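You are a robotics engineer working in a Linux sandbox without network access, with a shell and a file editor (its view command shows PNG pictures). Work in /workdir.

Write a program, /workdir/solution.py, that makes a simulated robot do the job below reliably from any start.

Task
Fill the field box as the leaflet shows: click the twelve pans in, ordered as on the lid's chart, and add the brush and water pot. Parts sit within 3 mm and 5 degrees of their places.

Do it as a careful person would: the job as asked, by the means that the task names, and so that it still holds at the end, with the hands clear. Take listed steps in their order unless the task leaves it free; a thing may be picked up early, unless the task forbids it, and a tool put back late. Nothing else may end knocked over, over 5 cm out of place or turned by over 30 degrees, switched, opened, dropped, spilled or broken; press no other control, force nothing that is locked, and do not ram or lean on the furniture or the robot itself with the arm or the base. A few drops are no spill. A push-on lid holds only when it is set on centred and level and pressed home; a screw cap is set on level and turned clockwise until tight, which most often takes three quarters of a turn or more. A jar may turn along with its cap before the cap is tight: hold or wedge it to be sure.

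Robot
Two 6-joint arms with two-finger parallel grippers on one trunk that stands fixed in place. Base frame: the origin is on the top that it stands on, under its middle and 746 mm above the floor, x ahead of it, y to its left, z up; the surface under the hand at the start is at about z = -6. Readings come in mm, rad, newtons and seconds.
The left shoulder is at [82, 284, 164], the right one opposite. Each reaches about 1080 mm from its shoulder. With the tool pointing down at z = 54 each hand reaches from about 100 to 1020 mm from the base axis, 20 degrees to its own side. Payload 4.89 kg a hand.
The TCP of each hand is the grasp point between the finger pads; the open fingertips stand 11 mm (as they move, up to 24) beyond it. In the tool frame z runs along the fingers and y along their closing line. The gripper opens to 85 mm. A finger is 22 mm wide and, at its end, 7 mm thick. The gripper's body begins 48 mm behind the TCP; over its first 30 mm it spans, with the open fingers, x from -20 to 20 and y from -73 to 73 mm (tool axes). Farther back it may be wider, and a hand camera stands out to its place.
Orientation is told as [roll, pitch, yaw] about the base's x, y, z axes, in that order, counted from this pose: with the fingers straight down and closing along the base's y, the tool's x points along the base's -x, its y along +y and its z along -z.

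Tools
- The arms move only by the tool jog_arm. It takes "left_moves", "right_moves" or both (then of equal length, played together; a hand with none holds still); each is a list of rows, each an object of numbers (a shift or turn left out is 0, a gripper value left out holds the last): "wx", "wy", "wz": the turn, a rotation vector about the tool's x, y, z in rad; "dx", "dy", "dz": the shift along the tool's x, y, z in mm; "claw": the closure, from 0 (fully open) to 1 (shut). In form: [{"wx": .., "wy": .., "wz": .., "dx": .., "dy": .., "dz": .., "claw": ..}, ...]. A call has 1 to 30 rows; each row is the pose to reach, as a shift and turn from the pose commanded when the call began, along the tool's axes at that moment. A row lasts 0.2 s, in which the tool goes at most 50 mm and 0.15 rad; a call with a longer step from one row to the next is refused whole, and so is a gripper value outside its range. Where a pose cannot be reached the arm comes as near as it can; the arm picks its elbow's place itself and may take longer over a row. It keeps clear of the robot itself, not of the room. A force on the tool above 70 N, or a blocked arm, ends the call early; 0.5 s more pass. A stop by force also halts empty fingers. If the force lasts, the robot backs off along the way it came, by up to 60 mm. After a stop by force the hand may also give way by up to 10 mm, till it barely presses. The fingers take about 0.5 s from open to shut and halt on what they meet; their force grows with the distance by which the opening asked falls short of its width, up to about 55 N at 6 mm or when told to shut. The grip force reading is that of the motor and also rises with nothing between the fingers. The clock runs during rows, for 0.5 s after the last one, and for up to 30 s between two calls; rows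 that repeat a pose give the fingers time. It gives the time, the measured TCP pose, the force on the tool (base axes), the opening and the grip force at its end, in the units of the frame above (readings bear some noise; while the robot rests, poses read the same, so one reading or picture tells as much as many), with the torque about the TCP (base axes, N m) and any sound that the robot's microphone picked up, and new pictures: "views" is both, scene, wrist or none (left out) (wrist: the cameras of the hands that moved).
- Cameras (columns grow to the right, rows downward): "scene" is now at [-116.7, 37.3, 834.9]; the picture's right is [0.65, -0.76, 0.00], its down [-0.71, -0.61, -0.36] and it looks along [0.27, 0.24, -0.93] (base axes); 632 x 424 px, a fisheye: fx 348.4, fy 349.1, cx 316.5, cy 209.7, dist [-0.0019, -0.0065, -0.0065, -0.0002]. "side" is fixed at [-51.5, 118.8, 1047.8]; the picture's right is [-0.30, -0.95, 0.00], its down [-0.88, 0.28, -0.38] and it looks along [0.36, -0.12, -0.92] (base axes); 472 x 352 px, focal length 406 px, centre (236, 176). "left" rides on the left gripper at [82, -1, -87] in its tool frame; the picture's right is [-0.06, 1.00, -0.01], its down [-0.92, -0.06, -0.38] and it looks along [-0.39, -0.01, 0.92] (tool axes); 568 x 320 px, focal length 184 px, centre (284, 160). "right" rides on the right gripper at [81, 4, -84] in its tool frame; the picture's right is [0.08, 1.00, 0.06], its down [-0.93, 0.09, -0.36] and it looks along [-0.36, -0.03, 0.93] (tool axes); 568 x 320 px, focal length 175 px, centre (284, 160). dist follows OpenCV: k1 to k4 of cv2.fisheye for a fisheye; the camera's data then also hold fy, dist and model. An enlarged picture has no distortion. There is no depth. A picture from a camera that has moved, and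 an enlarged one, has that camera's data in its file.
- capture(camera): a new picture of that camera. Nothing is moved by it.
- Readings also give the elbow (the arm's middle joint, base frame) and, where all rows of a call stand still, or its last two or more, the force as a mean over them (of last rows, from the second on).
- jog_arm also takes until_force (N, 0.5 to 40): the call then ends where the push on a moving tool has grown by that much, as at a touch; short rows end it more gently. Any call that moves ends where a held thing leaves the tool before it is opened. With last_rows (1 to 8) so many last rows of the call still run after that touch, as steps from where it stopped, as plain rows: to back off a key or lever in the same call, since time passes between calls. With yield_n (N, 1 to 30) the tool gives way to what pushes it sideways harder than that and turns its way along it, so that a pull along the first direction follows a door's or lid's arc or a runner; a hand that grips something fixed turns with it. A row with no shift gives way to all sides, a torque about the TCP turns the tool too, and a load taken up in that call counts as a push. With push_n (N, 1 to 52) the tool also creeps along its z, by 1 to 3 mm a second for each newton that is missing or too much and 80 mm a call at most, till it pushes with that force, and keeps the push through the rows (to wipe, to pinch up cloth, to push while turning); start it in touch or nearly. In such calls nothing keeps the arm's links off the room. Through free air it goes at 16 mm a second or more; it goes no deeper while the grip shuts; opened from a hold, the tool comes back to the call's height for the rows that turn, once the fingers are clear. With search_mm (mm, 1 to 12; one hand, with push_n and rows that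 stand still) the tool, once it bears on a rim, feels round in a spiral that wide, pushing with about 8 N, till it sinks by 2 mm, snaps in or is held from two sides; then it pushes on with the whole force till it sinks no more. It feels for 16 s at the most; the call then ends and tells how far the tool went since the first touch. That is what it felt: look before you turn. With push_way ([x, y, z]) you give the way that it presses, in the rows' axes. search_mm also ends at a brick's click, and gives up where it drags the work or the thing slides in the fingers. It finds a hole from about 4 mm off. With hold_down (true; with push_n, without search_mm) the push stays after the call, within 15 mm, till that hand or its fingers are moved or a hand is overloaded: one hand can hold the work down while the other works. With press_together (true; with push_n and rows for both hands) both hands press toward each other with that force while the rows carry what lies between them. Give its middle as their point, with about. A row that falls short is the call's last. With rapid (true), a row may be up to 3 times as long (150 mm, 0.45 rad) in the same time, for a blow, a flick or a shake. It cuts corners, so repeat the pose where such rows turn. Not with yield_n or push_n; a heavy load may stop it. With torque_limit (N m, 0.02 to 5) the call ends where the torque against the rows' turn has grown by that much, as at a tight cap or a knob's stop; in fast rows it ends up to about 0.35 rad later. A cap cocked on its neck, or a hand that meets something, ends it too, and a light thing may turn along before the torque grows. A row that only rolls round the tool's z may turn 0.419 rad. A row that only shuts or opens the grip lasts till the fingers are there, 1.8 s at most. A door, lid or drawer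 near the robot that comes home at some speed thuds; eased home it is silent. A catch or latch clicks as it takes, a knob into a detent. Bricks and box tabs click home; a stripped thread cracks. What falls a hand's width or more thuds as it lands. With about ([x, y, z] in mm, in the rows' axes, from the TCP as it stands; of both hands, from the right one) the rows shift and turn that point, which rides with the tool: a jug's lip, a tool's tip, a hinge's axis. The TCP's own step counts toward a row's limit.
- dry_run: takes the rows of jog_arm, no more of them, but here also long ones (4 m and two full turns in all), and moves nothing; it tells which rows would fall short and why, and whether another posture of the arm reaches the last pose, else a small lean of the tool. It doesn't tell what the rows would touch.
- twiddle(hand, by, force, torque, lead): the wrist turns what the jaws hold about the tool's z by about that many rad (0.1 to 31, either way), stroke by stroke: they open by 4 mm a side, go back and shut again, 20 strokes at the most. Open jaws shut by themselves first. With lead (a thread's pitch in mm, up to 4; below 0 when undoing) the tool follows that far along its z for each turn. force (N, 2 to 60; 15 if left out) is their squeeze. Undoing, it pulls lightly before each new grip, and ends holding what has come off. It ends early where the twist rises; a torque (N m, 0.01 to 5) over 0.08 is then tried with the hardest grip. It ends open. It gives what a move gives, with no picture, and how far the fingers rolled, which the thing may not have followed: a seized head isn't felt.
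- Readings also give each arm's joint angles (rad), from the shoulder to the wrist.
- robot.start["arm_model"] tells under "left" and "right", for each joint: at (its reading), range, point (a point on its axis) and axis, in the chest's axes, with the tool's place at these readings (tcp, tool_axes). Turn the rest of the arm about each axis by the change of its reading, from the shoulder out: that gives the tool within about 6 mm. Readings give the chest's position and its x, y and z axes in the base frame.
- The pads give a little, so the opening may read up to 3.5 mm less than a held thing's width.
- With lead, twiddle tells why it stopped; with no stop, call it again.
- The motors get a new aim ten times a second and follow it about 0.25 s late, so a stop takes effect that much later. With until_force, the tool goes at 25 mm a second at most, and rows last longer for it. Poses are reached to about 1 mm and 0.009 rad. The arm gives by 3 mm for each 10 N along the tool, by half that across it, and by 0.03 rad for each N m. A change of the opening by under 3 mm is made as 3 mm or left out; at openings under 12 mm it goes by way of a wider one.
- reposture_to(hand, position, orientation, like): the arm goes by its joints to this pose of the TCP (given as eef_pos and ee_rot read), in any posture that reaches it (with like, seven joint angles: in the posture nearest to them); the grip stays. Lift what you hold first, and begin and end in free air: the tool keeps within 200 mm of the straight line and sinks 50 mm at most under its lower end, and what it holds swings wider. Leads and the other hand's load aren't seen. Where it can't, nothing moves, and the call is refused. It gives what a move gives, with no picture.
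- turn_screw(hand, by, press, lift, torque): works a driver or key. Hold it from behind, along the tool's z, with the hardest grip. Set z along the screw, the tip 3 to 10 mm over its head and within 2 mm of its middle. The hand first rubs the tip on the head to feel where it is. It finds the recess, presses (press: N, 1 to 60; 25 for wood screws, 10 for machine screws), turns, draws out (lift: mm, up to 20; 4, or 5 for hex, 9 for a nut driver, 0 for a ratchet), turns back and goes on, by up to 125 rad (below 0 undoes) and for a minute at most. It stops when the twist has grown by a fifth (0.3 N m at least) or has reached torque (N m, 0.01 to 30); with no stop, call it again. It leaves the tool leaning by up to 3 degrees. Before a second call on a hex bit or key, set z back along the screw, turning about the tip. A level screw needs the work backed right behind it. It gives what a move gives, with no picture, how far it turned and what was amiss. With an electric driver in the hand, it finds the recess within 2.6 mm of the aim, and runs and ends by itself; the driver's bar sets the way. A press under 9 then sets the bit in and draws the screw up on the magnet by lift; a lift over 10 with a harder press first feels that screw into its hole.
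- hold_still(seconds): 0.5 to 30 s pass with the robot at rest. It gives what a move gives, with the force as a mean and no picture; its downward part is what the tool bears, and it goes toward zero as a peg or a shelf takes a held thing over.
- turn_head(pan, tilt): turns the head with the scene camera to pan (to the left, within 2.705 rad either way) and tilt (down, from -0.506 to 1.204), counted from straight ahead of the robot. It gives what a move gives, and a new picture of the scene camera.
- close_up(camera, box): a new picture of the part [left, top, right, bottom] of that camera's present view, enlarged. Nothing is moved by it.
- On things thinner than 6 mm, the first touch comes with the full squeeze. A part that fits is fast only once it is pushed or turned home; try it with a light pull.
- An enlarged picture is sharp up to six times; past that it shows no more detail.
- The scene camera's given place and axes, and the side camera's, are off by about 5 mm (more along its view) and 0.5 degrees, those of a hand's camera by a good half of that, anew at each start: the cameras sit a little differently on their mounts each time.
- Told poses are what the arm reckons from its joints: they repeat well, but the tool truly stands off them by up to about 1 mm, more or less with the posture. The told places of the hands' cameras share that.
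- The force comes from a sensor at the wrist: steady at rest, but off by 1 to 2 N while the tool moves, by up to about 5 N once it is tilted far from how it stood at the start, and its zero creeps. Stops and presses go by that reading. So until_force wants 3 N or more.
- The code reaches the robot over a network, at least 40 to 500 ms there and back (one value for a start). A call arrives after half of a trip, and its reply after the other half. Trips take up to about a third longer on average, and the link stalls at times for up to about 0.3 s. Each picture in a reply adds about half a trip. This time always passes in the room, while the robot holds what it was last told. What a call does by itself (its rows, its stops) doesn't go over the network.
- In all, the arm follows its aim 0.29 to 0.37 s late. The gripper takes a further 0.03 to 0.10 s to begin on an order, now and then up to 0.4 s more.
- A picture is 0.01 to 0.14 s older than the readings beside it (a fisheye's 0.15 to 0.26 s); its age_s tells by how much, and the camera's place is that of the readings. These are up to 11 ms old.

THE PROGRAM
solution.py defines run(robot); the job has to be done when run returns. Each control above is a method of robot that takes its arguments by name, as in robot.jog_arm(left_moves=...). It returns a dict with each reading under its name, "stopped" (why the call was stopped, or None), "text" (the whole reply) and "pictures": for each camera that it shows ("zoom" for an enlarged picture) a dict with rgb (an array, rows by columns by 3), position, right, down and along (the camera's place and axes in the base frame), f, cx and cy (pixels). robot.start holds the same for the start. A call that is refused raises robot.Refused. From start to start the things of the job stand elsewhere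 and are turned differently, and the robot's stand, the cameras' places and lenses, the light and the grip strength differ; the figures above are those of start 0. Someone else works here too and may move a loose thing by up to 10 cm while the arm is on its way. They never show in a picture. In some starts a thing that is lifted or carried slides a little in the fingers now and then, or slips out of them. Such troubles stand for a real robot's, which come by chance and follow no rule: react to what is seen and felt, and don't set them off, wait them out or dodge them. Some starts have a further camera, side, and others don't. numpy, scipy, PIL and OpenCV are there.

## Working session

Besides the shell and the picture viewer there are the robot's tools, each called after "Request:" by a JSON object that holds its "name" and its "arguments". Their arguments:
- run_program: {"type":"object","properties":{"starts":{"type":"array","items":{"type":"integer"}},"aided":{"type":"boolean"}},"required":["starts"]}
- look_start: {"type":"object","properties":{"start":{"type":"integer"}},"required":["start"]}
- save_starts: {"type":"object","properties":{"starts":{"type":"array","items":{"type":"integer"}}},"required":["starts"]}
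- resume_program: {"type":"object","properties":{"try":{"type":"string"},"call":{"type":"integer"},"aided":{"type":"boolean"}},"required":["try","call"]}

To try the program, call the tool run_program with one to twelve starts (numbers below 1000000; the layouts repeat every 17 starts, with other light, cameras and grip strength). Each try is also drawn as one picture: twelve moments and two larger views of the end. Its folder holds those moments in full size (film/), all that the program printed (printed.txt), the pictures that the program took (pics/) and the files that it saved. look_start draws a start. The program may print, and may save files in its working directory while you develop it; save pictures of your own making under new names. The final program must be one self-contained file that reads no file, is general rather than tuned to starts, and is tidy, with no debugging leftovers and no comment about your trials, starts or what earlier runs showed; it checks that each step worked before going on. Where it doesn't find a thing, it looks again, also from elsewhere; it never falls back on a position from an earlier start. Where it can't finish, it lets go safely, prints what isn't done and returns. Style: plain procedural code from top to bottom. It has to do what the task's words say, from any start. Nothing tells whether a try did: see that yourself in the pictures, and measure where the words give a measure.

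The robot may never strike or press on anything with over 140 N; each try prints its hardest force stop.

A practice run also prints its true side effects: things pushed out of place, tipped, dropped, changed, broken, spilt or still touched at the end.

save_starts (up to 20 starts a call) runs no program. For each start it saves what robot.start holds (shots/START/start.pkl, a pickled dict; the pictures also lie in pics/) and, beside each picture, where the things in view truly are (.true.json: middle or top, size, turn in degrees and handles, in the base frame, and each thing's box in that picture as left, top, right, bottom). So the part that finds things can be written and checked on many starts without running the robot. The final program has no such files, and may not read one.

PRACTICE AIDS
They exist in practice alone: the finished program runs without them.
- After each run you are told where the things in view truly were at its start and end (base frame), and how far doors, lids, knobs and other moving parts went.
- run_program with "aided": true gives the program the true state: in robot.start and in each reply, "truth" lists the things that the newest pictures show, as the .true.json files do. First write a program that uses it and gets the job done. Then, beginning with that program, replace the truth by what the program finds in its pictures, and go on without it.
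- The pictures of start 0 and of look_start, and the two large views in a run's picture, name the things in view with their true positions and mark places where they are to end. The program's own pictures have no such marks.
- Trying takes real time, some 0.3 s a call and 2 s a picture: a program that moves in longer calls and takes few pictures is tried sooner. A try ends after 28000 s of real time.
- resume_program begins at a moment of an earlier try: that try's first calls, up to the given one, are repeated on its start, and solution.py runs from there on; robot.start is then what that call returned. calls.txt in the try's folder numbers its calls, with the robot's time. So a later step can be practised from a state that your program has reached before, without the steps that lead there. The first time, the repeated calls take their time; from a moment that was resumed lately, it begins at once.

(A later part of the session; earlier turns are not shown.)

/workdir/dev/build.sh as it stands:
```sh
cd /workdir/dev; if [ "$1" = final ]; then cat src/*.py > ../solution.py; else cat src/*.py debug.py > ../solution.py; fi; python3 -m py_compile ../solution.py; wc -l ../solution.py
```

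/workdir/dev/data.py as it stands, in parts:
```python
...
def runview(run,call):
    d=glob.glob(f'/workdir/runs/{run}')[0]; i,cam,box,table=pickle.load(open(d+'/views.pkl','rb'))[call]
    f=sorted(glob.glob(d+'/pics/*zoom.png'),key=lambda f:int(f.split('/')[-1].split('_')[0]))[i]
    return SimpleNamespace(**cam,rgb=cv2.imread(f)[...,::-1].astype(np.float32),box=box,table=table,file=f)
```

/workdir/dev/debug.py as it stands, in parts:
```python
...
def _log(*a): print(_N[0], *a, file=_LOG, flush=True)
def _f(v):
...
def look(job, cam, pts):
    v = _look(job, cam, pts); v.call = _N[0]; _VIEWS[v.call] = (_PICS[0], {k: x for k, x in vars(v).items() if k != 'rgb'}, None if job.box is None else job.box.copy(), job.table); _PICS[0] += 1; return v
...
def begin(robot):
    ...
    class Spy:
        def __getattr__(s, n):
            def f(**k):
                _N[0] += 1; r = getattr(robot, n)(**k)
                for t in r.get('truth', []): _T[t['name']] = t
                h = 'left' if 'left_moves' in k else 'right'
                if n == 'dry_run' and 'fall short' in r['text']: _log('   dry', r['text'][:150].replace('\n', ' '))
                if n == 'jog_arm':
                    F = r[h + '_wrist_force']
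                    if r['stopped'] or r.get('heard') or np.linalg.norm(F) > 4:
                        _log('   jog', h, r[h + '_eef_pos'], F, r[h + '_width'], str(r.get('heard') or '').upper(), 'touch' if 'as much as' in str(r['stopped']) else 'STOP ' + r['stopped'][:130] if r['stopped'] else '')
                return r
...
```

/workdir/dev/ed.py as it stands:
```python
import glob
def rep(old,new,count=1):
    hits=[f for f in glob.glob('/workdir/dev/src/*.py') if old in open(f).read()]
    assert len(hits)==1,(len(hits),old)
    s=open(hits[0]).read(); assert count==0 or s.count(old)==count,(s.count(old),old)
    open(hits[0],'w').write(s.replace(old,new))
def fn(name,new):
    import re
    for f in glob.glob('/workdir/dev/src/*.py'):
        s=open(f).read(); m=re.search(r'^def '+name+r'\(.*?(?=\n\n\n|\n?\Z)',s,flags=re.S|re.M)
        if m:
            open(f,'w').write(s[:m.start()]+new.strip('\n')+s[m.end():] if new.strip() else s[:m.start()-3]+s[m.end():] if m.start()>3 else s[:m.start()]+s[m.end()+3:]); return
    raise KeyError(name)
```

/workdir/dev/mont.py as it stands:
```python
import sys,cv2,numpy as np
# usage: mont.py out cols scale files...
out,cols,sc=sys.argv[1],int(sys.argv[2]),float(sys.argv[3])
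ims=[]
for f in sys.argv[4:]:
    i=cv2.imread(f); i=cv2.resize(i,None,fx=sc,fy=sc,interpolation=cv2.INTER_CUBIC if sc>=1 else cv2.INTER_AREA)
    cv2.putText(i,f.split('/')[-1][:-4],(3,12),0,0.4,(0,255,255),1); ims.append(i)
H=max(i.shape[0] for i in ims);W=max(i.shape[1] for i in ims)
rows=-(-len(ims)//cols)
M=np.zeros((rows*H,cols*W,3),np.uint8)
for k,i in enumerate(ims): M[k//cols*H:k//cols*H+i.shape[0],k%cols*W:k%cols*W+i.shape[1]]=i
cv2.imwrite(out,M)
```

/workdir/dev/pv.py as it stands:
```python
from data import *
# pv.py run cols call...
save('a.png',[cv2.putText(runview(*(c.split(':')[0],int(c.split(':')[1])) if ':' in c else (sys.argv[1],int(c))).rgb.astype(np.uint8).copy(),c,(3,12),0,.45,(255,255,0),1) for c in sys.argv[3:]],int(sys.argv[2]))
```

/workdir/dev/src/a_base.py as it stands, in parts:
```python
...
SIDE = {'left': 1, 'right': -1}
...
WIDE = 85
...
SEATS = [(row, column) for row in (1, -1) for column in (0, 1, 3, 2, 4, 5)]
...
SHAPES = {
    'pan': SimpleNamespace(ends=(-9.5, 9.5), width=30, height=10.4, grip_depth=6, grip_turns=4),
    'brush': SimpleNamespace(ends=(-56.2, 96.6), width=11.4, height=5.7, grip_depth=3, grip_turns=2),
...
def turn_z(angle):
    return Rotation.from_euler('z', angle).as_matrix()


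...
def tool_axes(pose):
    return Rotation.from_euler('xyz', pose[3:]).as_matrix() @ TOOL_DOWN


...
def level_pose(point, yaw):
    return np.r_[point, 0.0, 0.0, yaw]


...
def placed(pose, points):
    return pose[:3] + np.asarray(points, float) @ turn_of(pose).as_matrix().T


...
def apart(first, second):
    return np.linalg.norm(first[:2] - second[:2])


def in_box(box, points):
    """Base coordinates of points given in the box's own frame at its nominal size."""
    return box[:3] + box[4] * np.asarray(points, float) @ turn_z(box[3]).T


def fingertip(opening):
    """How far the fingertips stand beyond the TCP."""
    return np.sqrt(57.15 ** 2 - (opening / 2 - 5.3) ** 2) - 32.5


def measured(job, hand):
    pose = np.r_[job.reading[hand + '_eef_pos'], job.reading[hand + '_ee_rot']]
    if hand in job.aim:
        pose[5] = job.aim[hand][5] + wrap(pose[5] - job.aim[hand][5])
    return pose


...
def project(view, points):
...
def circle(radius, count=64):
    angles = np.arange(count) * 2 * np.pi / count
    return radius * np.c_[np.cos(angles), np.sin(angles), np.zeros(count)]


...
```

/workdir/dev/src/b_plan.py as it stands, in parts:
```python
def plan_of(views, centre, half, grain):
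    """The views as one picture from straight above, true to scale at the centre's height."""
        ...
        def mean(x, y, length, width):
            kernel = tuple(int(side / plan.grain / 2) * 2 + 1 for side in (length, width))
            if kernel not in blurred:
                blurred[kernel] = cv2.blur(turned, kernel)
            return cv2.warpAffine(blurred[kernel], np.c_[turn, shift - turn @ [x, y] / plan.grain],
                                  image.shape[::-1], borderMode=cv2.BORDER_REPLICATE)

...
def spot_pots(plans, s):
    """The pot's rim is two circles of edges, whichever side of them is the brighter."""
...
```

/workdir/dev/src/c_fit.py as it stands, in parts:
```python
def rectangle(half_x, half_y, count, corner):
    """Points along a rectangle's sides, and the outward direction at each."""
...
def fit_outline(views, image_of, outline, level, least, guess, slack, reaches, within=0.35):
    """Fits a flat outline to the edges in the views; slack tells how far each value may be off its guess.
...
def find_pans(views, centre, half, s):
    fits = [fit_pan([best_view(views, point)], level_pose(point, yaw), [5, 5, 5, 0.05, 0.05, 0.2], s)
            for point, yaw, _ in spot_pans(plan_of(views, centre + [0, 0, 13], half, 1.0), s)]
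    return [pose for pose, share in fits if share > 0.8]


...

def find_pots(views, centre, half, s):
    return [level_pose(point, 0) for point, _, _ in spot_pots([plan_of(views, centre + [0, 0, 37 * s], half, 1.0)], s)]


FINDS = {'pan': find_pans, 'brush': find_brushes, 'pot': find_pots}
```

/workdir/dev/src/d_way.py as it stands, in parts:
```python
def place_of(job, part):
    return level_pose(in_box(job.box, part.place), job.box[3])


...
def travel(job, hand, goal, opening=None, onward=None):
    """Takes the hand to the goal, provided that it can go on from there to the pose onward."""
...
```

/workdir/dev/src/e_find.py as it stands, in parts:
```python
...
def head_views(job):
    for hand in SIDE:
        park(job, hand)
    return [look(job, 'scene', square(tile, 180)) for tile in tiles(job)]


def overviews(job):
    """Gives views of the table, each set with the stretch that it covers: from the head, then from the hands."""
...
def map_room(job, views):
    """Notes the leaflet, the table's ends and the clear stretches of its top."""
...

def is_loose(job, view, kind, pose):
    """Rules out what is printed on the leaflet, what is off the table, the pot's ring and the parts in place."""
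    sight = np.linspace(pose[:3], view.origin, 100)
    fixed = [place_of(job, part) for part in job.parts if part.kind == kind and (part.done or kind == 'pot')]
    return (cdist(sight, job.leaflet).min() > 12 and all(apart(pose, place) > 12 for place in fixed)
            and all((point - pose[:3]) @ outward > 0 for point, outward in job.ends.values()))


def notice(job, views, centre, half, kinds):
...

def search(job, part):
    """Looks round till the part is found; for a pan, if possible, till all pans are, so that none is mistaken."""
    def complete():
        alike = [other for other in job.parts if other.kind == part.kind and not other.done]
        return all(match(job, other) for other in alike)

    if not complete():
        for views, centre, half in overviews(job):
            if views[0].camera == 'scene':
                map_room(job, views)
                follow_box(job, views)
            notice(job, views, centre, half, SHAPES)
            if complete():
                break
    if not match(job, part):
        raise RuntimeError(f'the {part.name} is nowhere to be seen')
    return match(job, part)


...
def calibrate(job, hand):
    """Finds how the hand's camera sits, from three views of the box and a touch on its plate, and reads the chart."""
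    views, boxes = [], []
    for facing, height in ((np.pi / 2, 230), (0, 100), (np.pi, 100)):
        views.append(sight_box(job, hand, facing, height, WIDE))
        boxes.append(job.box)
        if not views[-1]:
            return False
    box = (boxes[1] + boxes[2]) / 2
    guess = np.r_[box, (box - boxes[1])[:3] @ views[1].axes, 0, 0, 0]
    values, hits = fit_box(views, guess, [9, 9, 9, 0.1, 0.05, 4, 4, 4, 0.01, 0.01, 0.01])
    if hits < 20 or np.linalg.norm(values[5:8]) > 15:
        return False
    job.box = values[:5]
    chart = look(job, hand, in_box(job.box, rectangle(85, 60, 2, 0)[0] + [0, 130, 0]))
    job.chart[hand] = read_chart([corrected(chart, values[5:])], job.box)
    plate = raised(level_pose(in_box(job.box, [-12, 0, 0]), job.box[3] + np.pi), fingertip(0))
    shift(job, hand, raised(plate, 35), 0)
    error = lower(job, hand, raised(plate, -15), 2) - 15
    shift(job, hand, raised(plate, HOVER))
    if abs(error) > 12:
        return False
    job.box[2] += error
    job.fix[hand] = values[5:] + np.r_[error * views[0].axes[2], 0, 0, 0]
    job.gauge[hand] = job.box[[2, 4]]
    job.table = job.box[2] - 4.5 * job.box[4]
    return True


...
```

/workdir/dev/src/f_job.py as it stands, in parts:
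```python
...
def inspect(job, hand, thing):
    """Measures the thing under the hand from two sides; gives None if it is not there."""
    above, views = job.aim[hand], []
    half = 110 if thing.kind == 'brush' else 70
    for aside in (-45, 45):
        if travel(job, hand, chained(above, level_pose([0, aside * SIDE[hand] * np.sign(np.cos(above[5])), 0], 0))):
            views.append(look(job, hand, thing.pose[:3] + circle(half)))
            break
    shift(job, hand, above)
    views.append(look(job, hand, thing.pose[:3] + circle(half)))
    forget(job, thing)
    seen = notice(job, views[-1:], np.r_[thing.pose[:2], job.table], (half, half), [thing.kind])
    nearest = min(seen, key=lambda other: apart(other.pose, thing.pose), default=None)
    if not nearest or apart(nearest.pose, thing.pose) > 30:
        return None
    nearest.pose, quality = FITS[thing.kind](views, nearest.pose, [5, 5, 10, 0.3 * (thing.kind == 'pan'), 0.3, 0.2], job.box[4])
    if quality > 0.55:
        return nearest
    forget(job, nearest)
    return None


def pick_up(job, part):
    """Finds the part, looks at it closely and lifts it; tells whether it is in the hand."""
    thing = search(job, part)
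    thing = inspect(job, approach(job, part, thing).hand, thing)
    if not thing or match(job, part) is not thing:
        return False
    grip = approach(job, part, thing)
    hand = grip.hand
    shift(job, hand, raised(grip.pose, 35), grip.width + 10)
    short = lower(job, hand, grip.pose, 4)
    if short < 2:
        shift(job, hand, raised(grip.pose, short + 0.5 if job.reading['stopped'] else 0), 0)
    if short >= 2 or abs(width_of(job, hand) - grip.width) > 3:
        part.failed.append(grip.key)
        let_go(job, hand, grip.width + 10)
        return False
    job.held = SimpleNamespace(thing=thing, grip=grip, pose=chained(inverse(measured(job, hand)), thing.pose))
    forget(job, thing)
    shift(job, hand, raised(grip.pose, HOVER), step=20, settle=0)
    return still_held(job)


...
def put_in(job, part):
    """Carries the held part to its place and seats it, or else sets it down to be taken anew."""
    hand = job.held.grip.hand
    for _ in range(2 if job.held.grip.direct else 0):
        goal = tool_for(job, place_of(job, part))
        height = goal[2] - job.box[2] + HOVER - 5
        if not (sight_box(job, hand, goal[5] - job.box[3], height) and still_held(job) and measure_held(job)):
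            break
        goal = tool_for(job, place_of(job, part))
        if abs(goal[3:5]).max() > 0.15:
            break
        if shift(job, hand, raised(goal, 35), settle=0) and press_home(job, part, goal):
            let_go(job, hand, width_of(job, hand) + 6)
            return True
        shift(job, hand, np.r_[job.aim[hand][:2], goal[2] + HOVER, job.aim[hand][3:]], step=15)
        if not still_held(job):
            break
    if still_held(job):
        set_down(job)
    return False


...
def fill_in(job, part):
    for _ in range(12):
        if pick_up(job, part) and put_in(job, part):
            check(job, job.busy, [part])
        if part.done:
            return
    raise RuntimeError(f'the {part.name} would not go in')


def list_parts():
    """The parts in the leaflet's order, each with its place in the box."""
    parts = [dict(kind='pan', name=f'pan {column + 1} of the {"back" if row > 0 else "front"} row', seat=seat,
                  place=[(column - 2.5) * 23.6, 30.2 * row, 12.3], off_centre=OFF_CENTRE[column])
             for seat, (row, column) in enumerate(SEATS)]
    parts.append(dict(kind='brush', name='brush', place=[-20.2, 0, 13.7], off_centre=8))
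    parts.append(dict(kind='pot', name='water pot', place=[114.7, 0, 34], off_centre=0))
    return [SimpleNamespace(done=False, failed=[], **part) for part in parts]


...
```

View /workdir/dev/a.png

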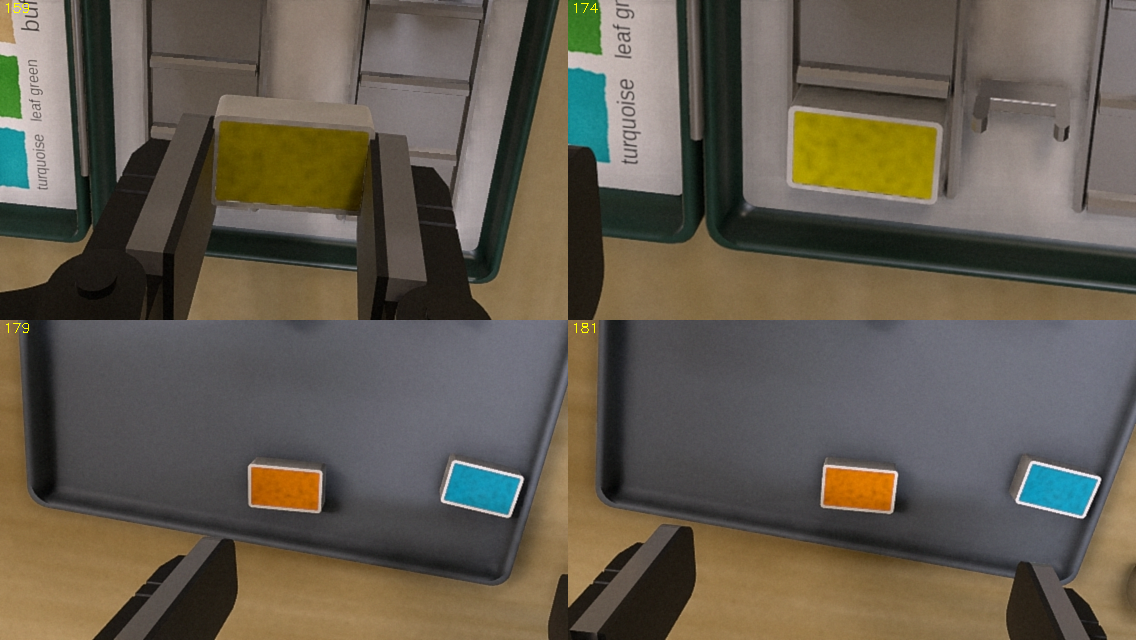

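```bash
cd /workdir && awk '$1>258 || f{f=1;print}' runs/016_start0/log.txt | awk 'NR>1' | grep -n . | sed -n '/> fill_in  pan 4/,$p' | cut -c1-170 | head -48
```

```text
174:262 > fill_in  pan 4 of the back row
175:267 approach  pan 4 of the back row pan[327.2 312.3 1.8 0.026 0.056 0.888]#2:0.04/0.33 ERR magent [3.9 3.2 -8.1] 1 tilt 0 -> grip(left, 0.00, 0) True  
176:272 notice (view272) 1 
177:      pan[322.8 309.1 9.8 0.003 -0.000 0.871]#2:0.07/0.33 ERR magent [-0.2 0.1 -0.1] -0 tilt 0
178:272    fit pan (view270, view272) moved [0.5 -0.0 -1.0 0.014 -0.010 0.004] q 1.00  ERR magent [0.2 0.6 -1.1] 0 tilt 0
179:272 inspect  left pan[327.2 312.3 1.8 0.026 0.056 0.888]#2:0.04/0.33 ERR magent [3.9 3.2 -8.1] 1 tilt 0 -> pan[323.2 309.5 8.8 0.016 -0.010 0.875]#2:0.07/0.33 ERR mag
180:274 approach  pan 4 of the back row pan[323.2 309.5 8.8 0.016 -0.010 0.875]#2:0.07/0.33 ERR magent [0.2 0.6 -1.1] 0 tilt 0 -> grip(left, 0.00, 0) True  
181:276 lower  left [320.7 306.1 27.1 0.016 -0.010 0.875] 4 -> -0.63  
182:278 pick_up  pan 4 of the back row -> True  
183:280    jog left [317.3, 271.3, 81.2] [0.7, 0.1, -0.4] 0.0  STOP stopped in row 4 (left hand): the held thing left the tool; the commanded pose is now the measured one
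184:280 sight_box  left 0.00 79.31 -> None [297.5 90.1 -1.3 -1.766 0.932] 
185:280 put_in  pan 4 of the back row -> False  
186:290 map_room  (view283, view284, view285, view286, view287, view288, view289, view290) -> None [529.0 98.5 -5.4](([520.0 668.0 -5.4], [0.1 1.0 0.0]), ([520.0 -550.0 -
187:290 follow_box  (view283, view284, view285, view286, view287, view288, view289, view290) -> True [297.5 90.1 -1.3 -1.766 0.932] 
188:290 notice (view283) 13 
189:      pan[420.9 363.3 3.5 0.022 -0.074 2.863]#3:0.08/0.23 ERR vermil [3.5 2.2 -6.3] 0 tilt 0 
190:      pan[392.6 -126.9 -0.2 -0.017 -0.062 2.952]#6:0.06/0.29 ERR turquo [5.3 0.3 -11.0] 0 tilt 0 
191:      pan[167.7 252.2 1.8 0.039 0.062 1.339]#11:0.01/0.33 ERR lamp b [1.5 -0.1 -2.1] 1 tilt 0 
192:      pan[418.7 480.5 4.1 0.030 -0.024 2.520]#8:0.13/0.15 ERR sepia  [0.6 0.4 0.2] 0 tilt 0 
193:      pan[314.1 -203.7 3.8 0.016 -0.044 2.079]#5:0.05/0.31 ERR cobalt [2.9 0.5 -7.0] 0 tilt 0 
194:      pan[130.1 206.4 1.8 0.032 0.055 1.687]#4:0.01/0.34 ERR violet [1.0 0.1 -2.1] -0 tilt 0 
195:      pan[416.7 268.3 3.7 0.017 -0.034 2.433]#7:0.04/0.25 ERR leaf g [3.5 2.4 -6.1] 0 tilt 0 
196:      pan[135.5 117.6 0.8 0.045 -0.053 2.473]#9:0.03/0.21 ERR buff p [1.2 0.6 -3.1] 1 tilt 0 
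197:      pan[315.4 -149.2 1.6 -0.004 -0.044 2.857]#10:0.03/0.31 ERR slate  [4.2 -0.1 -9.3] -0 tilt 0 
198:      brush[323.5 461.5 3.6 0.000 0.000 2.985] ERR travel [-0.1 -2.6 3.6] -1 tilt 0 
199:      pot[432.0 -61.0 29.1 0.000 0.000 0.000] ERR steel  [-4.0 1.0 3.2] 48 tilt 0 
200:      pot[263.0 -13.0 29.1 0.000 0.000 0.000] ERR steel  [-173.0 49.0 3.2] 48 tilt 0 
201:      pot[325.0 125.0 29.1 0.000 0.000 0.000] ERR steel  [-111.0 187.0 3.2] 48 tilt 0
202:294 notice (view294) 3 
203:      pan[160.9 253.4 -5.4 -0.034 0.021 1.334]#11:0.00/0.28 ERR lamp b [-4.9 1.3 -9.2] 0 tilt 0 
204:      pan[122.6 206.7 -5.2 -0.038 0.055 1.684]#4:0.03/0.33 ERR violet [-6.2 0.4 -9.0] -0 tilt 0 
205:      brush[323.8 460.6 3.6 0.000 0.000 2.985] ERR travel [0.2 -3.5 3.6] -1 tilt 0
206:297 notice (view297) 3 
207:      pan[163.9 254.6 -0.9 -0.051 0.105 1.340]#11:0.01/0.28 ERR lamp b [-2.0 2.0 -4.7] 1 tilt 0 
208:      pan[124.9 208.9 -1.9 -0.058 0.113 1.663]#4:0.02/0.34 ERR violet [-3.8 2.4 -5.7] -2 tilt 0 
209:      pan[127.1 119.7 -6.0 -0.135 0.149 2.398]#9:0.03/0.29 ERR buff p [-5.9 2.7 -9.8] -4 tilt 0
210:304 notice (view304) 2 
211:      pan[306.5 -211.8 -9.6 -0.070 -0.139 2.086]#5:0.07/0.31 ERR cobalt [-4.5 -7.0 -20.4] 0 tilt 0 
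212:      pan[306.9 -154.2 -8.7 -0.071 0.075 2.883]#10:0.05/0.30 ERR slate  [-3.7 -5.0 -19.5] 1 tilt 0
213:307 notice (view307) 2 
214:      pan[305.8 -204.1 -12.7 -0.020 0.112 2.086]#5:0.06/0.31 ERR cobalt [-4.8 -0.6 -23.6] 1 tilt 0 
215:      pan[307.3 -147.1 -6.7 0.002 0.131 2.855]#10:0.01/0.32 ERR slate  [-3.1 1.7 -17.5] -0 tilt 0
216:313 notice (view313) 4 
217:      pan[422.2 366.5 -5.9 0.039 -0.093 2.878]#3:0.04/0.27 ERR vermil [4.7 5.4 -15.7] 1 tilt 0 
218:      pan[420.0 482.4 -0.2 0.051 0.046 2.493]#8:0.03/0.27 ERR sepia  [2.0 2.1 -4.0] -1 tilt 0 
219:      pan[417.2 268.4 -3.9 0.012 -0.046 2.440]#7:0.03/0.35 ERR leaf g [4.0 2.5 -13.8] 1 tilt 0 
220:      brush[323.6 461.7 3.6 0.000 0.000 3.037] ERR travel [-0.1 -3.3 3.6] 2 tilt 0
221:316 notice (view316) 3 
```

```bash
cd /workdir/dev && python3 pv.py '016*' 2 313 316; python3 mont.py a.png 1 1.4 a.png;  python3 - <<'E'
import json,glob
for f in sorted(glob.glob('/workdir/runs/016*/*/*.true.json'))[-3:]: print(f)
E
ls ../runs/016*/ ../runs/016*/film | head -40 | tr '\n' ' '
```

```text
../runs/016_start0/: calls.txt film film.png log.txt pics printed.txt solution.py views.pkl  ../runs/016_start0/film: 00_0s.png 01_25s.png 02_62s.png 03_88s.png 04_118s.png 05_155s.png 06_217s.png 07_277s.png 08_343s.png 09_431s.png 10_592s.png 11_662s.png 
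```

View /workdir/dev/a.png

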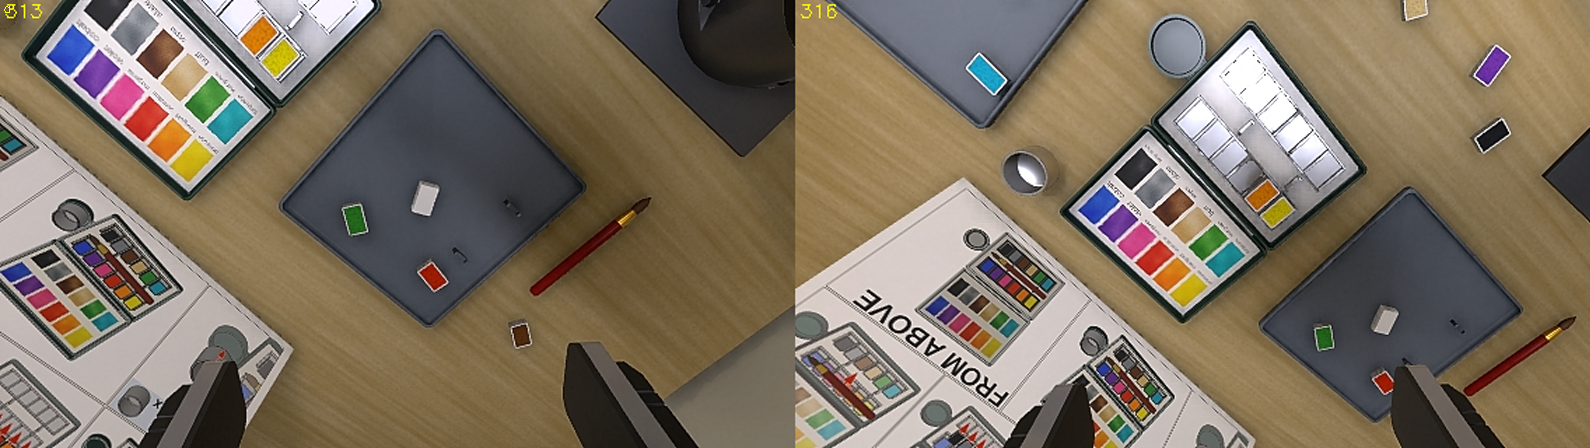

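```bash
cd /workdir/dev && python3 - <<'E'
from ed import *
fn('as_rows','''
def as_rows(start, poses, opening=None):
    axes = tool_axes(start)
    rows, last = [], np.zeros(3)
    for pose in poses:
        turn = Rotation.from_matrix(axes.T @ tool_axes(pose)).as_rotvec()
        long_way = turn * (1 - 2 * np.pi / (np.linalg.norm(turn) + 1e-9))
        last = long_way if np.linalg.norm(long_way - last) < np.linalg.norm(turn - last) else turn
        rows.append(dict(zip(('dx', 'dy', 'dz', 'wx', 'wy', 'wz'), np.r_[(pose - start)[:3] @ axes, last].tolist())))
        if opening is not None:
            rows[-1]['claw'] = float(np.clip(1 - opening / WIDE, 0, 1))
    return rows
''')
fn('fit_pan','''
def fit_pan(views, guess, slack, s):
    """Fits the edge of the paint, into which the white rim blurs a little; gives the pose and how well it was seen."""
    half = s * np.array([8.4, 13.9, 1])
    pixel = np.linalg.norm(views[0].origin - guess[:3]) / views[0].f
    values, hits = fit_outline(views, lambda v, view, p: project(view, placed(v, p * (1 - v[6] / half))),
                               rectangle(*half[:2], 16, 2), whiteness, 0.1, np.r_[guess, 0.3 * pixel],
                               np.r_[slack, 0.3 * pixel], (3, 1.5, 1))
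    return values[:6], hits.mean()
''')
E
cat > t.py <<'E'
from data import *
import builtins
_fo=fit_outline
import data
def fo(*a):
    r=_fo(*a); print('   ',r[0].round(3).tolist(),r[1].mean()); return r
data.fit_outline=fo
for ks,g in(((104,106),[187.8,-319,3.8,0,0,1.81]),((147,149),[179,-59.5,3.8,0,0,1.57]),((179,181),[391,-202,10.8,0,0,3.1]),((238,240),[179,-59.5,3.8,0,0,1.57]),((270,272),[323,309,9.8,0,0,.87])):
    V=[runview('016*',k) for k in ks]; print(g)
    fit_pan(V,np.array(g),[5,5,10,.3,.3,.2],.933);fit_pan(V,np.array(g),[5,5,10,0,0,.2],.933); fit_pan(V[1:],np.array(g),[5,5,2,0.02,0.02,.2],.933)
E
python3 t.py
```

```text
[187.8, -319, 3.8, 0, 0, 1.81]
    [186.619, -318.981, 2.266, -0.033, 0.011, 1.809, 0.153] 1.0
    [186.415, -319.03, 2.015, 0.0, 0.0, 1.808, 0.208] 1.0
    [186.533, -318.957, 1.955, -0.028, -0.002, 1.805, 0.154] 1.0
[179, -59.5, 3.8, 0, 0, 1.57]
    [178.863, -60.089, 3.105, 0.024, 0.058, 1.569, 0.254] 1.0
    [178.828, -60.07, 3.101, 0.0, 0.0, 1.564, 0.356] 1.0
    [178.832, -59.793, 2.623, 0.001, 0.023, 1.564, 0.256] 1.0
[391, -202, 10.8, 0, 0, 3.1]
    [390.387, -202.101, 8.899, 0.013, -0.039, 3.089, 0.175] 1.0
    [390.341, -202.104, 8.976, 0.0, 0.0, 3.093, 0.201] 1.0
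    [390.284, -202.113, 9.398, 0.0, -0.02, 3.092, 0.243] 1.0
[179, -59.5, 3.8, 0, 0, 1.57]
    [178.682, -59.627, 3.406, 0.031, 0.045, 1.556, 0.158] 0.9296875
    [178.645, -59.605, 3.371, 0.0, 0.0, 1.557, 0.224] 1.0
    [178.638, -59.435, 3.446, -0.002, 0.021, 1.557, 0.202] 1.0
[323, 309, 9.8, 0, 0, 0.87]
    [323.201, 309.595, 8.674, 0.009, -0.001, 0.873, -0.044] 1.0
    [323.185, 309.583, 8.708, 0.0, 0.0, 0.87, -0.056] 1.0
    [322.582, 308.786, 10.613, 0.0, -0.004, 0.87, 0.069] 1.0
```

```bash
cd /workdir/dev && python3 - <<'E'
from ed import *
rep("[5, 5, 5, 0.05, 0.05, 0.2], s)","[5, 5, 1, 0, 0, 0.2], s)")
rep("in_box(job.box, [-12, 0, 0])","in_box(job.box, [-12, 0, -1])")
rep("job.box[2] - 4.5 * job.box[4]","job.box[2] - 6 * job.box[4]")
rep("30.2 * row, 12.3]","30.2 * row, 11]"); rep("[-20.2, 0, 13.7]","[-20.2, 0, 12.7]"); rep("place=[114.7, 0, 34]","place=[114.7, 0, 33]")
rep("grip_depth=6,","grip_depth=5.5,")
fn('find_pots','''
def find_pots(views, centre, half, s):
    plan = plan_of(views, centre + [0, 0, 37 * s], half, 1.0)
    return [level_pose(point, 0) for point, _, score in spot_pots([plan], s) if score > 0.62]
''')
fn('is_loose','''
def is_loose(job, view, kind, pose):
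    """Rules out what is printed on the leaflet, what is off the table and the parts that are in place."""
    sight = np.linspace(pose[:3], view.origin, 100)
    return (cdist(sight, job.leaflet).min() > 12
            and all((point - pose[:3]) @ outward > 0 for point, outward in job.ends.values())
            and all(apart(pose, place_of(job, part)) > 9 for part in job.parts if part.done and part.kind == kind))
''')
rep("def search(job, part):","def search(job, part, outlook):")
rep('''        for views, centre, half in overviews(job):
            if views[0].camera == 'scene':
                map_room(job, views)
                follow''','''        for views, centre, half in outlook:
            if views[0].camera == 'scene':
                map_room(job, views)
                follow''')
rep("def pick_up(job, part):","def pick_up(job, part, thing):")
rep('''Finds the part, looks at it closely and lifts it; tells whether it is in the hand."""
    thing = search(job, part)
''','''Looks at the thing closely and lifts it; tells whether it is in the hand."""
''')
rep('''    for _ in range(12):
        if pick_up(job, part) and''','''    outlook = overviews(job)
    for _ in range(12):
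        if pick_up(job, part, search(job, part, outlook)) and''')
rep('''    if quality > 0.55:
        return nearest''','''    if thing.kind == 'pan' and np.hypot(*nearest.pose[3:5]) < 0.13:
        nearest.pose[3:5] = 0
    if quality > 0.55:
        return nearest''')
rep("if abs(goal[3:5]).max() > 0.15:","tips = goal[2] - fingertip(job.held.grip.width) - 11 * abs(goal[4])\n        if abs(goal[3:5]).max() > 0.15 or tips < job.box[2] + 3.3:")
E
cat >> debug.py <<'E'

_COLLECT = True
_still = still_held
def still_held(job):
    held = job.held; r = _still(job)
    if held and not r:
        _log('LOST', held.thing.kind, _f(measured(job, held.grip.hand)), 'from', _f(held.thing.pose), 'boxXY', _f((measured(job, held.grip.hand)[:3] - job.box[:3]) @ turn_z(job.box[3])))
    return r
_fill = fill_in
_NAMES = dict(zip([(r, c) for r in (1, -1) for c in range(6)], 'primrose,marigold,vermilion,magenta,violet,cobalt,turquoise,leaf green,buff,sepia,slate,lamp black'.split(',')))
def _true(part): return _T.get({'brush': 'travel brush', 'pot': 'steel water pot'}.get(part.kind) or _NAMES[SEATS[part.seat]] + ' paint pan')
if _COLLECT:
    _put = put_in
    def put_in(job, part):
        n = len(job.things); r = _put(job, part)
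        if not r and len(job.things) == n:
            V = head_views(job); t = _true(part); c = np.array(t['centre'])
            _log('LANDED', t, 'boxXY', _f((c - job.box[:3]) @ turn_z(job.box[3])), _f(V[:1]))
            if part.kind != 'brush' and t['tilt'] > 10:
                h = 'left' if c[1] > 0 else 'right'
                for dy in (-45, 0):
                    if travel(job, h, level_pose(c + [0, dy * SIDE[h], 78], 0), WIDE): _log('CLOSE', _f(look(job, h, c + circle(70))))
                raise KeyError
        return r
    def fill_in(job, part):
        try: _fill(job, part)
        except KeyError: print('skipped', part.name); job.parts = [p for p in job.parts if p is not part]
E
sed -i "s/r\['text'\]\[:150\]/r['text'][27:90]/" debug.py; sh build.sh
```

```text
1149 ../solution.py
```

Request:
{"name": "run_program", "arguments": {"starts": [0,1,2,3,4,5], "aided": true}}

```text
start 0: the program ran to its end; ended at 1275 s after 741 calls; force stops 0; side effects: none; picture: runs/017_start0/film.png
truly, at the start (base frame, mm): field box middle [291.0, 66.0, 4.0], turned -100.0 degrees; travel brush middle [305.0, 467.0, 0.0], turned 172.0 degrees; steel water pot middle [436.0, -62.0, 10.0], turned -48.0 degrees; primrose paint pan middle [188.0, -319.0, -1.0], turned -76.0 degrees; marigold paint pan middle [391.0, -202.0, 6.0], turned 177.0 degrees; vermilion paint pan middle [417.0, 361.0, 5.0], turned 164.0 degrees; magenta paint pan middle [323.0, 309.0, 5.0], turned 50.0 degrees; violet paint pan middle [129.0, 206.0, -1.0], turned -83.0 degrees; cobalt paint pan middle [311.0, -204.0, 6.0], turned 119.0 degrees; turquoise paint pan middle [387.0, -127.0, 6.0], turned 169.0 degrees; leaf green paint pan middle [413.0, 266.0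, 5.0], turned -41.0 degrees; buff paint pan middle [134.0, 117.0, -1.0], turned -39.0 degrees; sepia paint pan middle [418.0, 480.0, -1.0], turned 144.0 degrees; slate paint pan middle [311.0, -149.0, 6.0], turned -16.0 degrees; lamp black paint pan middle [166.0, 252.0, -1.0], turned 76.0 degrees; field box leaflet middle [621.0, 74.0, 127.0], turned -102.0 degrees
truly, at the end (base frame, mm): field box middle [283.0, 62.0, 4.0], turned -101.0 degrees; travel brush middle [287.0, 83.0, 11.0], turned -101.0 degrees; steel water pot middle [267.0, -20.0, 15.0], turned 28.0 degrees; primrose paint pan middle [325.0, 134.0, 5.0], turned -101.0 degrees; marigold paint pan middle [321.0, 112.0, 5.0], turned -101.0 degrees; vermilion paint pan middle [317.0, 91.0, 5.0], turned 79.0 degrees; magenta paint pan middle [313.0, 69.0, 5.0], turned -101.0 degrees; violet paint pan middle [309.0, 47.0, 5.0], turned -101.0 degrees; cobalt paint pan middle [305.0, 26.0, 5.0], turned -101.0 degrees; turquoise paint pan middle [270.0, 145.0, 5.0], turned 79.0 degrees; leaf green paint pan middle [266.0, 123.0, 5.0], turned -101.0 degrees; buff paint pan middle [262.0, 101.0, 5.0], turned -101.0 degrees; sepia paint pan middle [258.0, 80.0, 5.0], turned 79.0 degrees; slate paint pan middle [253.0, 58.0, 5.0], turned 79.0 degrees; lamp black paint pan middle [249.0, 36.0, 5.0], turned -101.0 degrees
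truly, parts that move: field box lid turns from 0 (shut) to 180 (open) degrees: 180 at the start, 180 to 180 on the way, 180 at the end
The field box is filled.

start 1: the program ran to its end; ended at 1279 s after 795 calls; force stops 0; side effects: none; picture: runs/017_start1/film.png
truly, at the start (base frame, mm): field box middle [317.0, -16.0, 7.0], turned -84.0 degrees; travel brush middle [368.0, 254.0, 13.0], turned 29.0 degrees; steel water pot middle [328.0, -352.0, 20.0], turned 167.0 degrees; primrose paint pan middle [167.0, -103.0, 2.0], turned 154.0 degrees; marigold paint pan middle [289.0, -254.0, 8.0], turned 100.0 degrees; vermilion paint pan middle [301.0, -303.0, 8.0], turned -54.0 degrees; magenta paint pan middle [364.0, -310.0, 8.0], turned 151.0 degrees; violet paint pan middle [230.0, 364.0, 2.0], turned -106.0 degrees; cobalt paint pan middle [353.0, 184.0, 8.0], turned 171.0 degrees; turquoise paint pan middle [104.0, -62.0, 2.0], turned -45.0 degrees; leaf green paint pan middle [297.0, 248.0, 8.0], turned 94.0 degrees; buff paint pan middle [468.0, -214.0, 2.0], turned 146.0 degrees; sepia paint pan middle [350.0, -246.0, 8.0], turned 21.0 degrees; slate paint pan middle [207.0, 188.0, 8.0], turned 5.0 degrees; lamp black paint pan middle [459.0, 168.0, 2.0], turned 22.0 degrees; field box leaflet middle [615.0, 15.0, 129.0], turned -88.0 degrees
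truly, at the end (base frame, mm): field box middle [319.0, -19.0, 7.0], turned -84.0 degrees; travel brush middle [201.0, 2.0, 3.0], turned -90.0 degrees; steel water pot middle [328.0, -352.0, 20.0], turned 167.0 degrees; primrose paint pan middle [340.0, 67.0, 8.0], turned -84.0 degrees; marigold paint pan middle [342.0, 44.0, 8.0], turned 96.0 degrees; vermilion paint pan middle [344.0, 21.0, 8.0], turned -85.0 degrees; magenta paint pan middle [347.0, -2.0, 8.0], turned -85.0 degrees; violet paint pan middle [349.0, -26.0, 8.0], turned -84.0 degrees; cobalt paint pan middle [351.0, -49.0, 8.0], turned 96.0 degrees; turquoise paint pan middle [281.0, 61.0, 8.0], turned 95.0 degrees; leaf green paint pan middle [283.0, 38.0, 8.0], turned -85.0 degrees; buff paint pan middle [285.0, 15.0, 8.0], turned 95.0 degrees; sepia paint pan middle [288.0, -8.0, 8.0], turned 96.0 degrees; slate paint pan middle [290.0, -31.0, 8.0], turned 95.0 degrees; lamp black paint pan middle [292.0, -54.0, 8.0], turned 95.0 degrees
truly, parts that move: field box lid turns from 0 (shut) to 180 (open) degrees: 180 at the start, 180 to 180 on the way, 180 at the end
Stopped: the brush would not go in
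Not in place: brush, water pot

start 2: the program ran to its end; ended at 269 s after 141 calls; force stops 0; side effects: none; picture: runs/017_start2/film.png
truly, at the start (base frame, mm): field box middle [299.0, -109.0, 5.0], turned -90.0 degrees; travel brush middle [331.0, 266.0, 14.0], turned 145.0 degrees; steel water pot middle [71.0, -109.0, 12.0], turned -59.0 degrees; primrose paint pan middle [471.0, -218.0, 1.0], turned -1.0 degrees; marigold paint pan middle [372.0, 165.0, 6.0], turned 79.0 degrees; vermilion paint pan middle [355.0, -292.0, 7.0], turned 12.0 degrees; magenta paint pan middle [303.0, -267.0, 7.0], turned 42.0 degrees; violet paint pan middle [124.0, -48.0, 1.0], turned -88.0 degrees; cobalt paint pan middle [226.0, -433.0, 7.0], turned -8.0 degrees; turquoise paint pan middle [331.0, 308.0, 1.0], turned -63.0 degrees; leaf green paint pan middle [388.0, 102.0, 6.0], turned -37.0 degrees; buff paint pan middle [327.0, -355.0, 7.0], turned 3.0 degrees; sepia paint pan middle [470.0, 51.0, 1.0], turned 74.0 degrees; slate paint pan middle [367.0, -334.0, 7.0], turned 38.0 degrees; lamp black paint pan middle [160.0, 80.0, 1.0], turned -119.0 degrees; field box leaflet middle [623.0, -77.0, 128.0], turned -85.0 degrees
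truly, at the end (base frame, mm): field box middle [299.0, -109.0, 5.0], turned -90.0 degrees; travel brush middle [331.0, 266.0, 14.0], turned 145.0 degrees; steel water pot middle [71.0, -109.0, 12.0], turned -59.0 degrees; primrose paint pan middle [471.0, -218.0, 1.0], turned -1.0 degrees; marigold paint pan middle [372.0, 165.0, 6.0], turned 79.0 degrees; vermilion paint pan middle [355.0, -292.0, 7.0], turned 12.0 degrees; magenta paint pan middle [303.0, -267.0, 7.0], turned 42.0 degrees; violet paint pan middle [124.0, -48.0, 1.0], turned -88.0 degrees; cobalt paint pan middle [226.0, -433.0, 7.0], turned -8.0 degrees; turquoise paint pan middle [331.0, 308.0, 1.0], turned -63.0 degrees; leaf green paint pan middle [388.0, 102.0, 6.0], turned -37.0 degrees; buff paint pan middle [327.0, -355.0, 7.0], turned 3.0 degrees; sepia paint pan middle [470.0, 51.0, 1.0], turned 74.0 degrees; slate paint pan middle [367.0, -334.0, 7.0], turned 38.0 degrees; lamp black paint pan middle [160.0, 80.0, 1.0], turned -119.0 degrees; field box leaflet middle [623.0, -77.0, 128.0], turned -85.0 degrees
truly, parts that move: field box lid turns from 0 (shut) to 180 (open) degrees: 180 at the start, 180 to 180 on the way, 180 at the end
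Stopped: the pan 1 of the back row is nowhere to be seen
Not in place: pan 1 of the back row, pan 2 of the back row, pan 4 of the back row, pan 3 of the back row, pan 5 of the back row, pan 6 of the back row, pan 1 of the front row, pan 2 of the front row, pan 4 of the front row, pan 3 of the front row, pan 5 of the front row, pan 6 of the front row, brush, water pot

start 3: the program ran to its end; ended at 1513 s after 1112 calls; force stops 0; side effects: none; picture: runs/017_start3/film.png
truly, at the start (base frame, mm): field box middle [220.0, 65.0, 6.0], turned -97.0 degrees; travel brush middle [156.0, 273.0, 16.0], turned -23.0 degrees; steel water pot middle [147.0, -198.0, 20.0], turned -97.0 degrees; primrose paint pan middle [375.0, -79.0, 1.0], turned 7.0 degrees; marigold paint pan middle [235.0, -171.0, 7.0], turned 21.0 degrees; vermilion paint pan middle [299.0, -98.0, 7.0], turned 98.0 degrees; magenta paint pan middle [278.0, 278.0, 8.0], turned 56.0 degrees; violet paint pan middle [334.0, 246.0, 8.0], turned -104.0 degrees; cobalt paint pan middle [220.0, -101.0, 7.0], turned 4.0 degrees; turquoise paint pan middle [45.0, 98.0, 1.0], turned 91.0 degrees; leaf green paint pan middle [296.0, -180.0, 7.0], turned 164.0 degrees; buff paint pan middle [375.0, -137.0, 1.0], turned -43.0 degrees; sepia paint pan middle [431.0, 234.0, 1.0], turned -39.0 degrees; slate paint pan middle [339.0, 286.0, 8.0], turned -65.0 degrees; lamp black paint pan middle [260.0, 470.0, 1.0], turned -124.0 degrees; field box leaflet middle [552.0, 34.0, 128.0], turned -101.0 degrees
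truly, at the end (base frame, mm): field box middle [292.0, -184.0, 19.0], turned -91.0 degrees; travel brush middle [156.0, 273.0, 16.0], turned -23.0 degrees; steel water pot middle [147.0, -198.0, 20.0], turned -97.0 degrees; primrose paint pan middle [324.0, -96.0, 21.0], turned 89.0 degrees; marigold paint pan middle [324.0, -121.0, 21.0], turned 89.0 degrees; vermilion paint pan middle [324.0, -145.0, 21.0], turned -91.0 degrees; magenta paint pan middle [324.0, -170.0, 21.0], turned -90.0 degrees; violet paint pan middle [324.0, -195.0, 21.0], turned 90.0 degrees; cobalt paint pan middle [323.0, -219.0, 21.0], turned 89.0 degrees; turquoise paint pan middle [262.0, -96.0, 20.0], turned 90.0 degrees; leaf green paint pan middle [401.0, -221.0, 20.0], turned 90.0 degrees; buff paint pan middle [375.0, -138.0, 1.0], turned -44.0 degrees; sepia paint pan middle [431.0, 234.0, 1.0], turned -39.0 degrees; slate paint pan middle [339.0, 286.0, 8.0], turned -65.0 degrees; lamp black paint pan middle [260.0, 470.0, 1.0], turned -124.0 degrees
truly, parts that move: field box lid turns from 0 (shut) to 180 (open) degrees: 180 at the start, 180 to 180 on the way, 180 at the end
Stopped: the pan 2 of the front row would not go in
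Not in place: pan 2 of the front row, pan 4 of the front row, pan 3 of the front row, pan 5 of the front row, pan 6 of the front row, brush, water pot

start 4: the program ran to its end; ended at 854 s after 476 calls; force stops 1, the hardest at 71 N; side effects: none; picture: runs/017_start4/film.png
truly, at the start (base frame, mm): field box middle [289.0, -83.0, 10.0], turned -77.0 degrees; travel brush middle [217.0, 316.0, 18.0], turned -148.0 degrees; steel water pot middle [162.0, -149.0, 17.0], turned 163.0 degrees; primrose paint pan middle [462.0, -155.0, 5.0], turned 80.0 degrees; marigold paint pan middle [376.0, -363.0, 10.0], turned 21.0 degrees; vermilion paint pan middle [388.0, -320.0, 10.0], turned -97.0 degrees; magenta paint pan middle [318.0, -289.0, 10.0], turned -23.0 degrees; violet paint pan middle [112.0, 11.0, 5.0], turned 165.0 degrees; cobalt paint pan middle [386.0, -249.0, 10.0], turned 93.0 degrees; turquoise paint pan middle [280.0, -263.0, 10.0], turned 10.0 degrees; leaf green paint pan middle [319.0, 142.0, 11.0], turned 10.0 degrees; buff paint pan middle [223.0, 248.0, 11.0], turned -53.0 degrees; sepia paint pan middle [94.0, 84.0, 5.0], turned -38.0 degrees; slate paint pan middle [184.0, 134.0, 11.0], turned -80.0 degrees; lamp black paint pan middle [279.0, 172.0, 11.0], turned 91.0 degrees; field box leaflet middle [600.0, -58.0, 132.0], turned -84.0 degrees
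truly, at the end (base frame, mm): field box middle [243.0, -67.0, 10.0], turned -83.0 degrees; travel brush middle [217.0, 316.0, 18.0], turned -148.0 degrees; steel water pot middle [162.0, -149.0, 17.0], turned 163.0 degrees; primrose paint pan middle [263.0, 24.0, 11.0], turned -83.0 degrees; marigold paint pan middle [266.0, 0.0, 11.0], turned 97.0 degrees; vermilion paint pan middle [388.0, -320.0, 10.0], turned -97.0 degrees; magenta paint pan middle [326.0, -290.0, 10.0], turned -23.0 degrees; violet paint pan middle [112.0, 11.0, 5.0], turned 165.0 degrees; cobalt paint pan middle [386.0, -249.0, 10.0], turned 93.0 degrees; turquoise paint pan middle [280.0, -263.0, 10.0], turned 10.0 degrees; leaf green paint pan middle [319.0, 142.0, 11.0], turned 10.0 degrees; buff paint pan middle [223.0, 248.0, 11.0], turned -53.0 degrees; sepia paint pan middle [94.0, 84.0, 5.0], turned -38.0 degrees; slate paint pan middle [184.0, 134.0, 11.0], turned -80.0 degrees; lamp black paint pan middle [279.0, 172.0, 11.0], turned 91.0 degrees; field box leaflet middle [600.0, -58.0, 132.0], turned -84.0 degrees
truly, parts that move: field box lid turns from 0 (shut) to 180 (open) degrees: 180 at the start, 180 to 180 on the way, 180 at the end
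Stopped: the pan 4 of the back row would not go in
Not in place: pan 4 of the back row, pan 3 of the back row, pan 5 of the back row, pan 6 of the back row, pan 1 of the front row, pan 2 of the front row, pan 4 of the front row, pan 3 of the front row, pan 5 of the front row, pan 6 of the front row, brush, water pot

start 5: the program ran to its end; ended at 361 s after 208 calls; force stops 0; side effects: none; picture: runs/017_start5/film.png
truly, at the start (base frame, mm): field box middle [247.0, 109.0, 2.0], turned -86.0 degrees; travel brush middle [155.0, 326.0, 10.0], turned -3.0 degrees; steel water pot middle [322.0, -317.0, 10.0], turned -136.0 degrees; primrose paint pan middle [358.0, -139.0, 4.0], turned 58.0 degrees; marigold paint pan middle [301.0, -81.0, 4.0], turned -98.0 degrees; vermilion paint pan middle [289.0, -168.0, 4.0], turned 92.0 degrees; magenta paint pan middle [274.0, 382.0, 4.0], turned 141.0 degrees; violet paint pan middle [261.0, 516.0, -3.0], turned -37.0 degrees; cobalt paint pan middle [330.0, 321.0, 4.0], turned -73.0 degrees; turquoise paint pan middle [76.0, 95.0, -3.0], turned -55.0 degrees; leaf green paint pan middle [237.0, -81.0, 4.0], turned 57.0 degrees; buff paint pan middle [446.0, -90.0, -3.0], turned 9.0 degrees; sepia paint pan middle [113.0, 149.0, -3.0], turned -24.0 degrees; slate paint pan middle [354.0, -51.0, 4.0], turned -63.0 degrees; lamp black paint pan middle [97.0, 240.0, -3.0], turned 117.0 degrees; field box leaflet middle [575.0, 125.0, 125.0], turned -81.0 degrees
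truly, at the end (base frame, mm): field box middle [247.0, 109.0, 2.0], turned -86.0 degrees; travel brush middle [155.0, 326.0, 10.0], turned -3.0 degrees; steel water pot middle [322.0, -317.0, 10.0], turned -136.0 degrees; primrose paint pan middle [358.0, -139.0, 4.0], turned 58.0 degrees; marigold paint pan middle [301.0, -81.0, 4.0], turned -98.0 degrees; vermilion paint pan middle [289.0, -168.0, 4.0], turned 92.0 degrees; magenta paint pan middle [274.0, 382.0, 4.0], turned 141.0 degrees; violet paint pan middle [261.0, 516.0, -3.0], turned -37.0 degrees; cobalt paint pan middle [330.0, 321.0, 4.0], turned -73.0 degrees; turquoise paint pan middle [76.0, 95.0, -3.0], turned -55.0 degrees; leaf green paint pan middle [237.0, -81.0, 4.0], turned 57.0 degrees; buff paint pan middle [446.0, -90.0, -3.0], turned 9.0 degrees; sepia paint pan middle [113.0, 149.0, -3.0], turned -24.0 degrees; slate paint pan middle [354.0, -51.0, 4.0], turned -63.0 degrees; lamp black paint pan middle [97.0, 240.0, -3.0], turned 117.0 degrees; field box leaflet middle [575.0, 125.0, 125.0], turned -81.0 degrees
truly, parts that move: field box lid turns from 0 (shut) to 180 (open) degrees: 180 at the start, 180 to 180 on the way, 180 at the end
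Stopped: the pan 1 of the back row is nowhere to be seen
Not in place: pan 1 of the back row, pan 2 of the back row, pan 4 of the back row, pan 3 of the back row, pan 5 of the back row, pan 6 of the back row, pan 1 of the front row, pan 2 of the front row, pan 4 of the front row, pan 3 of the front row, pan 5 of the front row, pan 6 of the front row, brush, water pot
```

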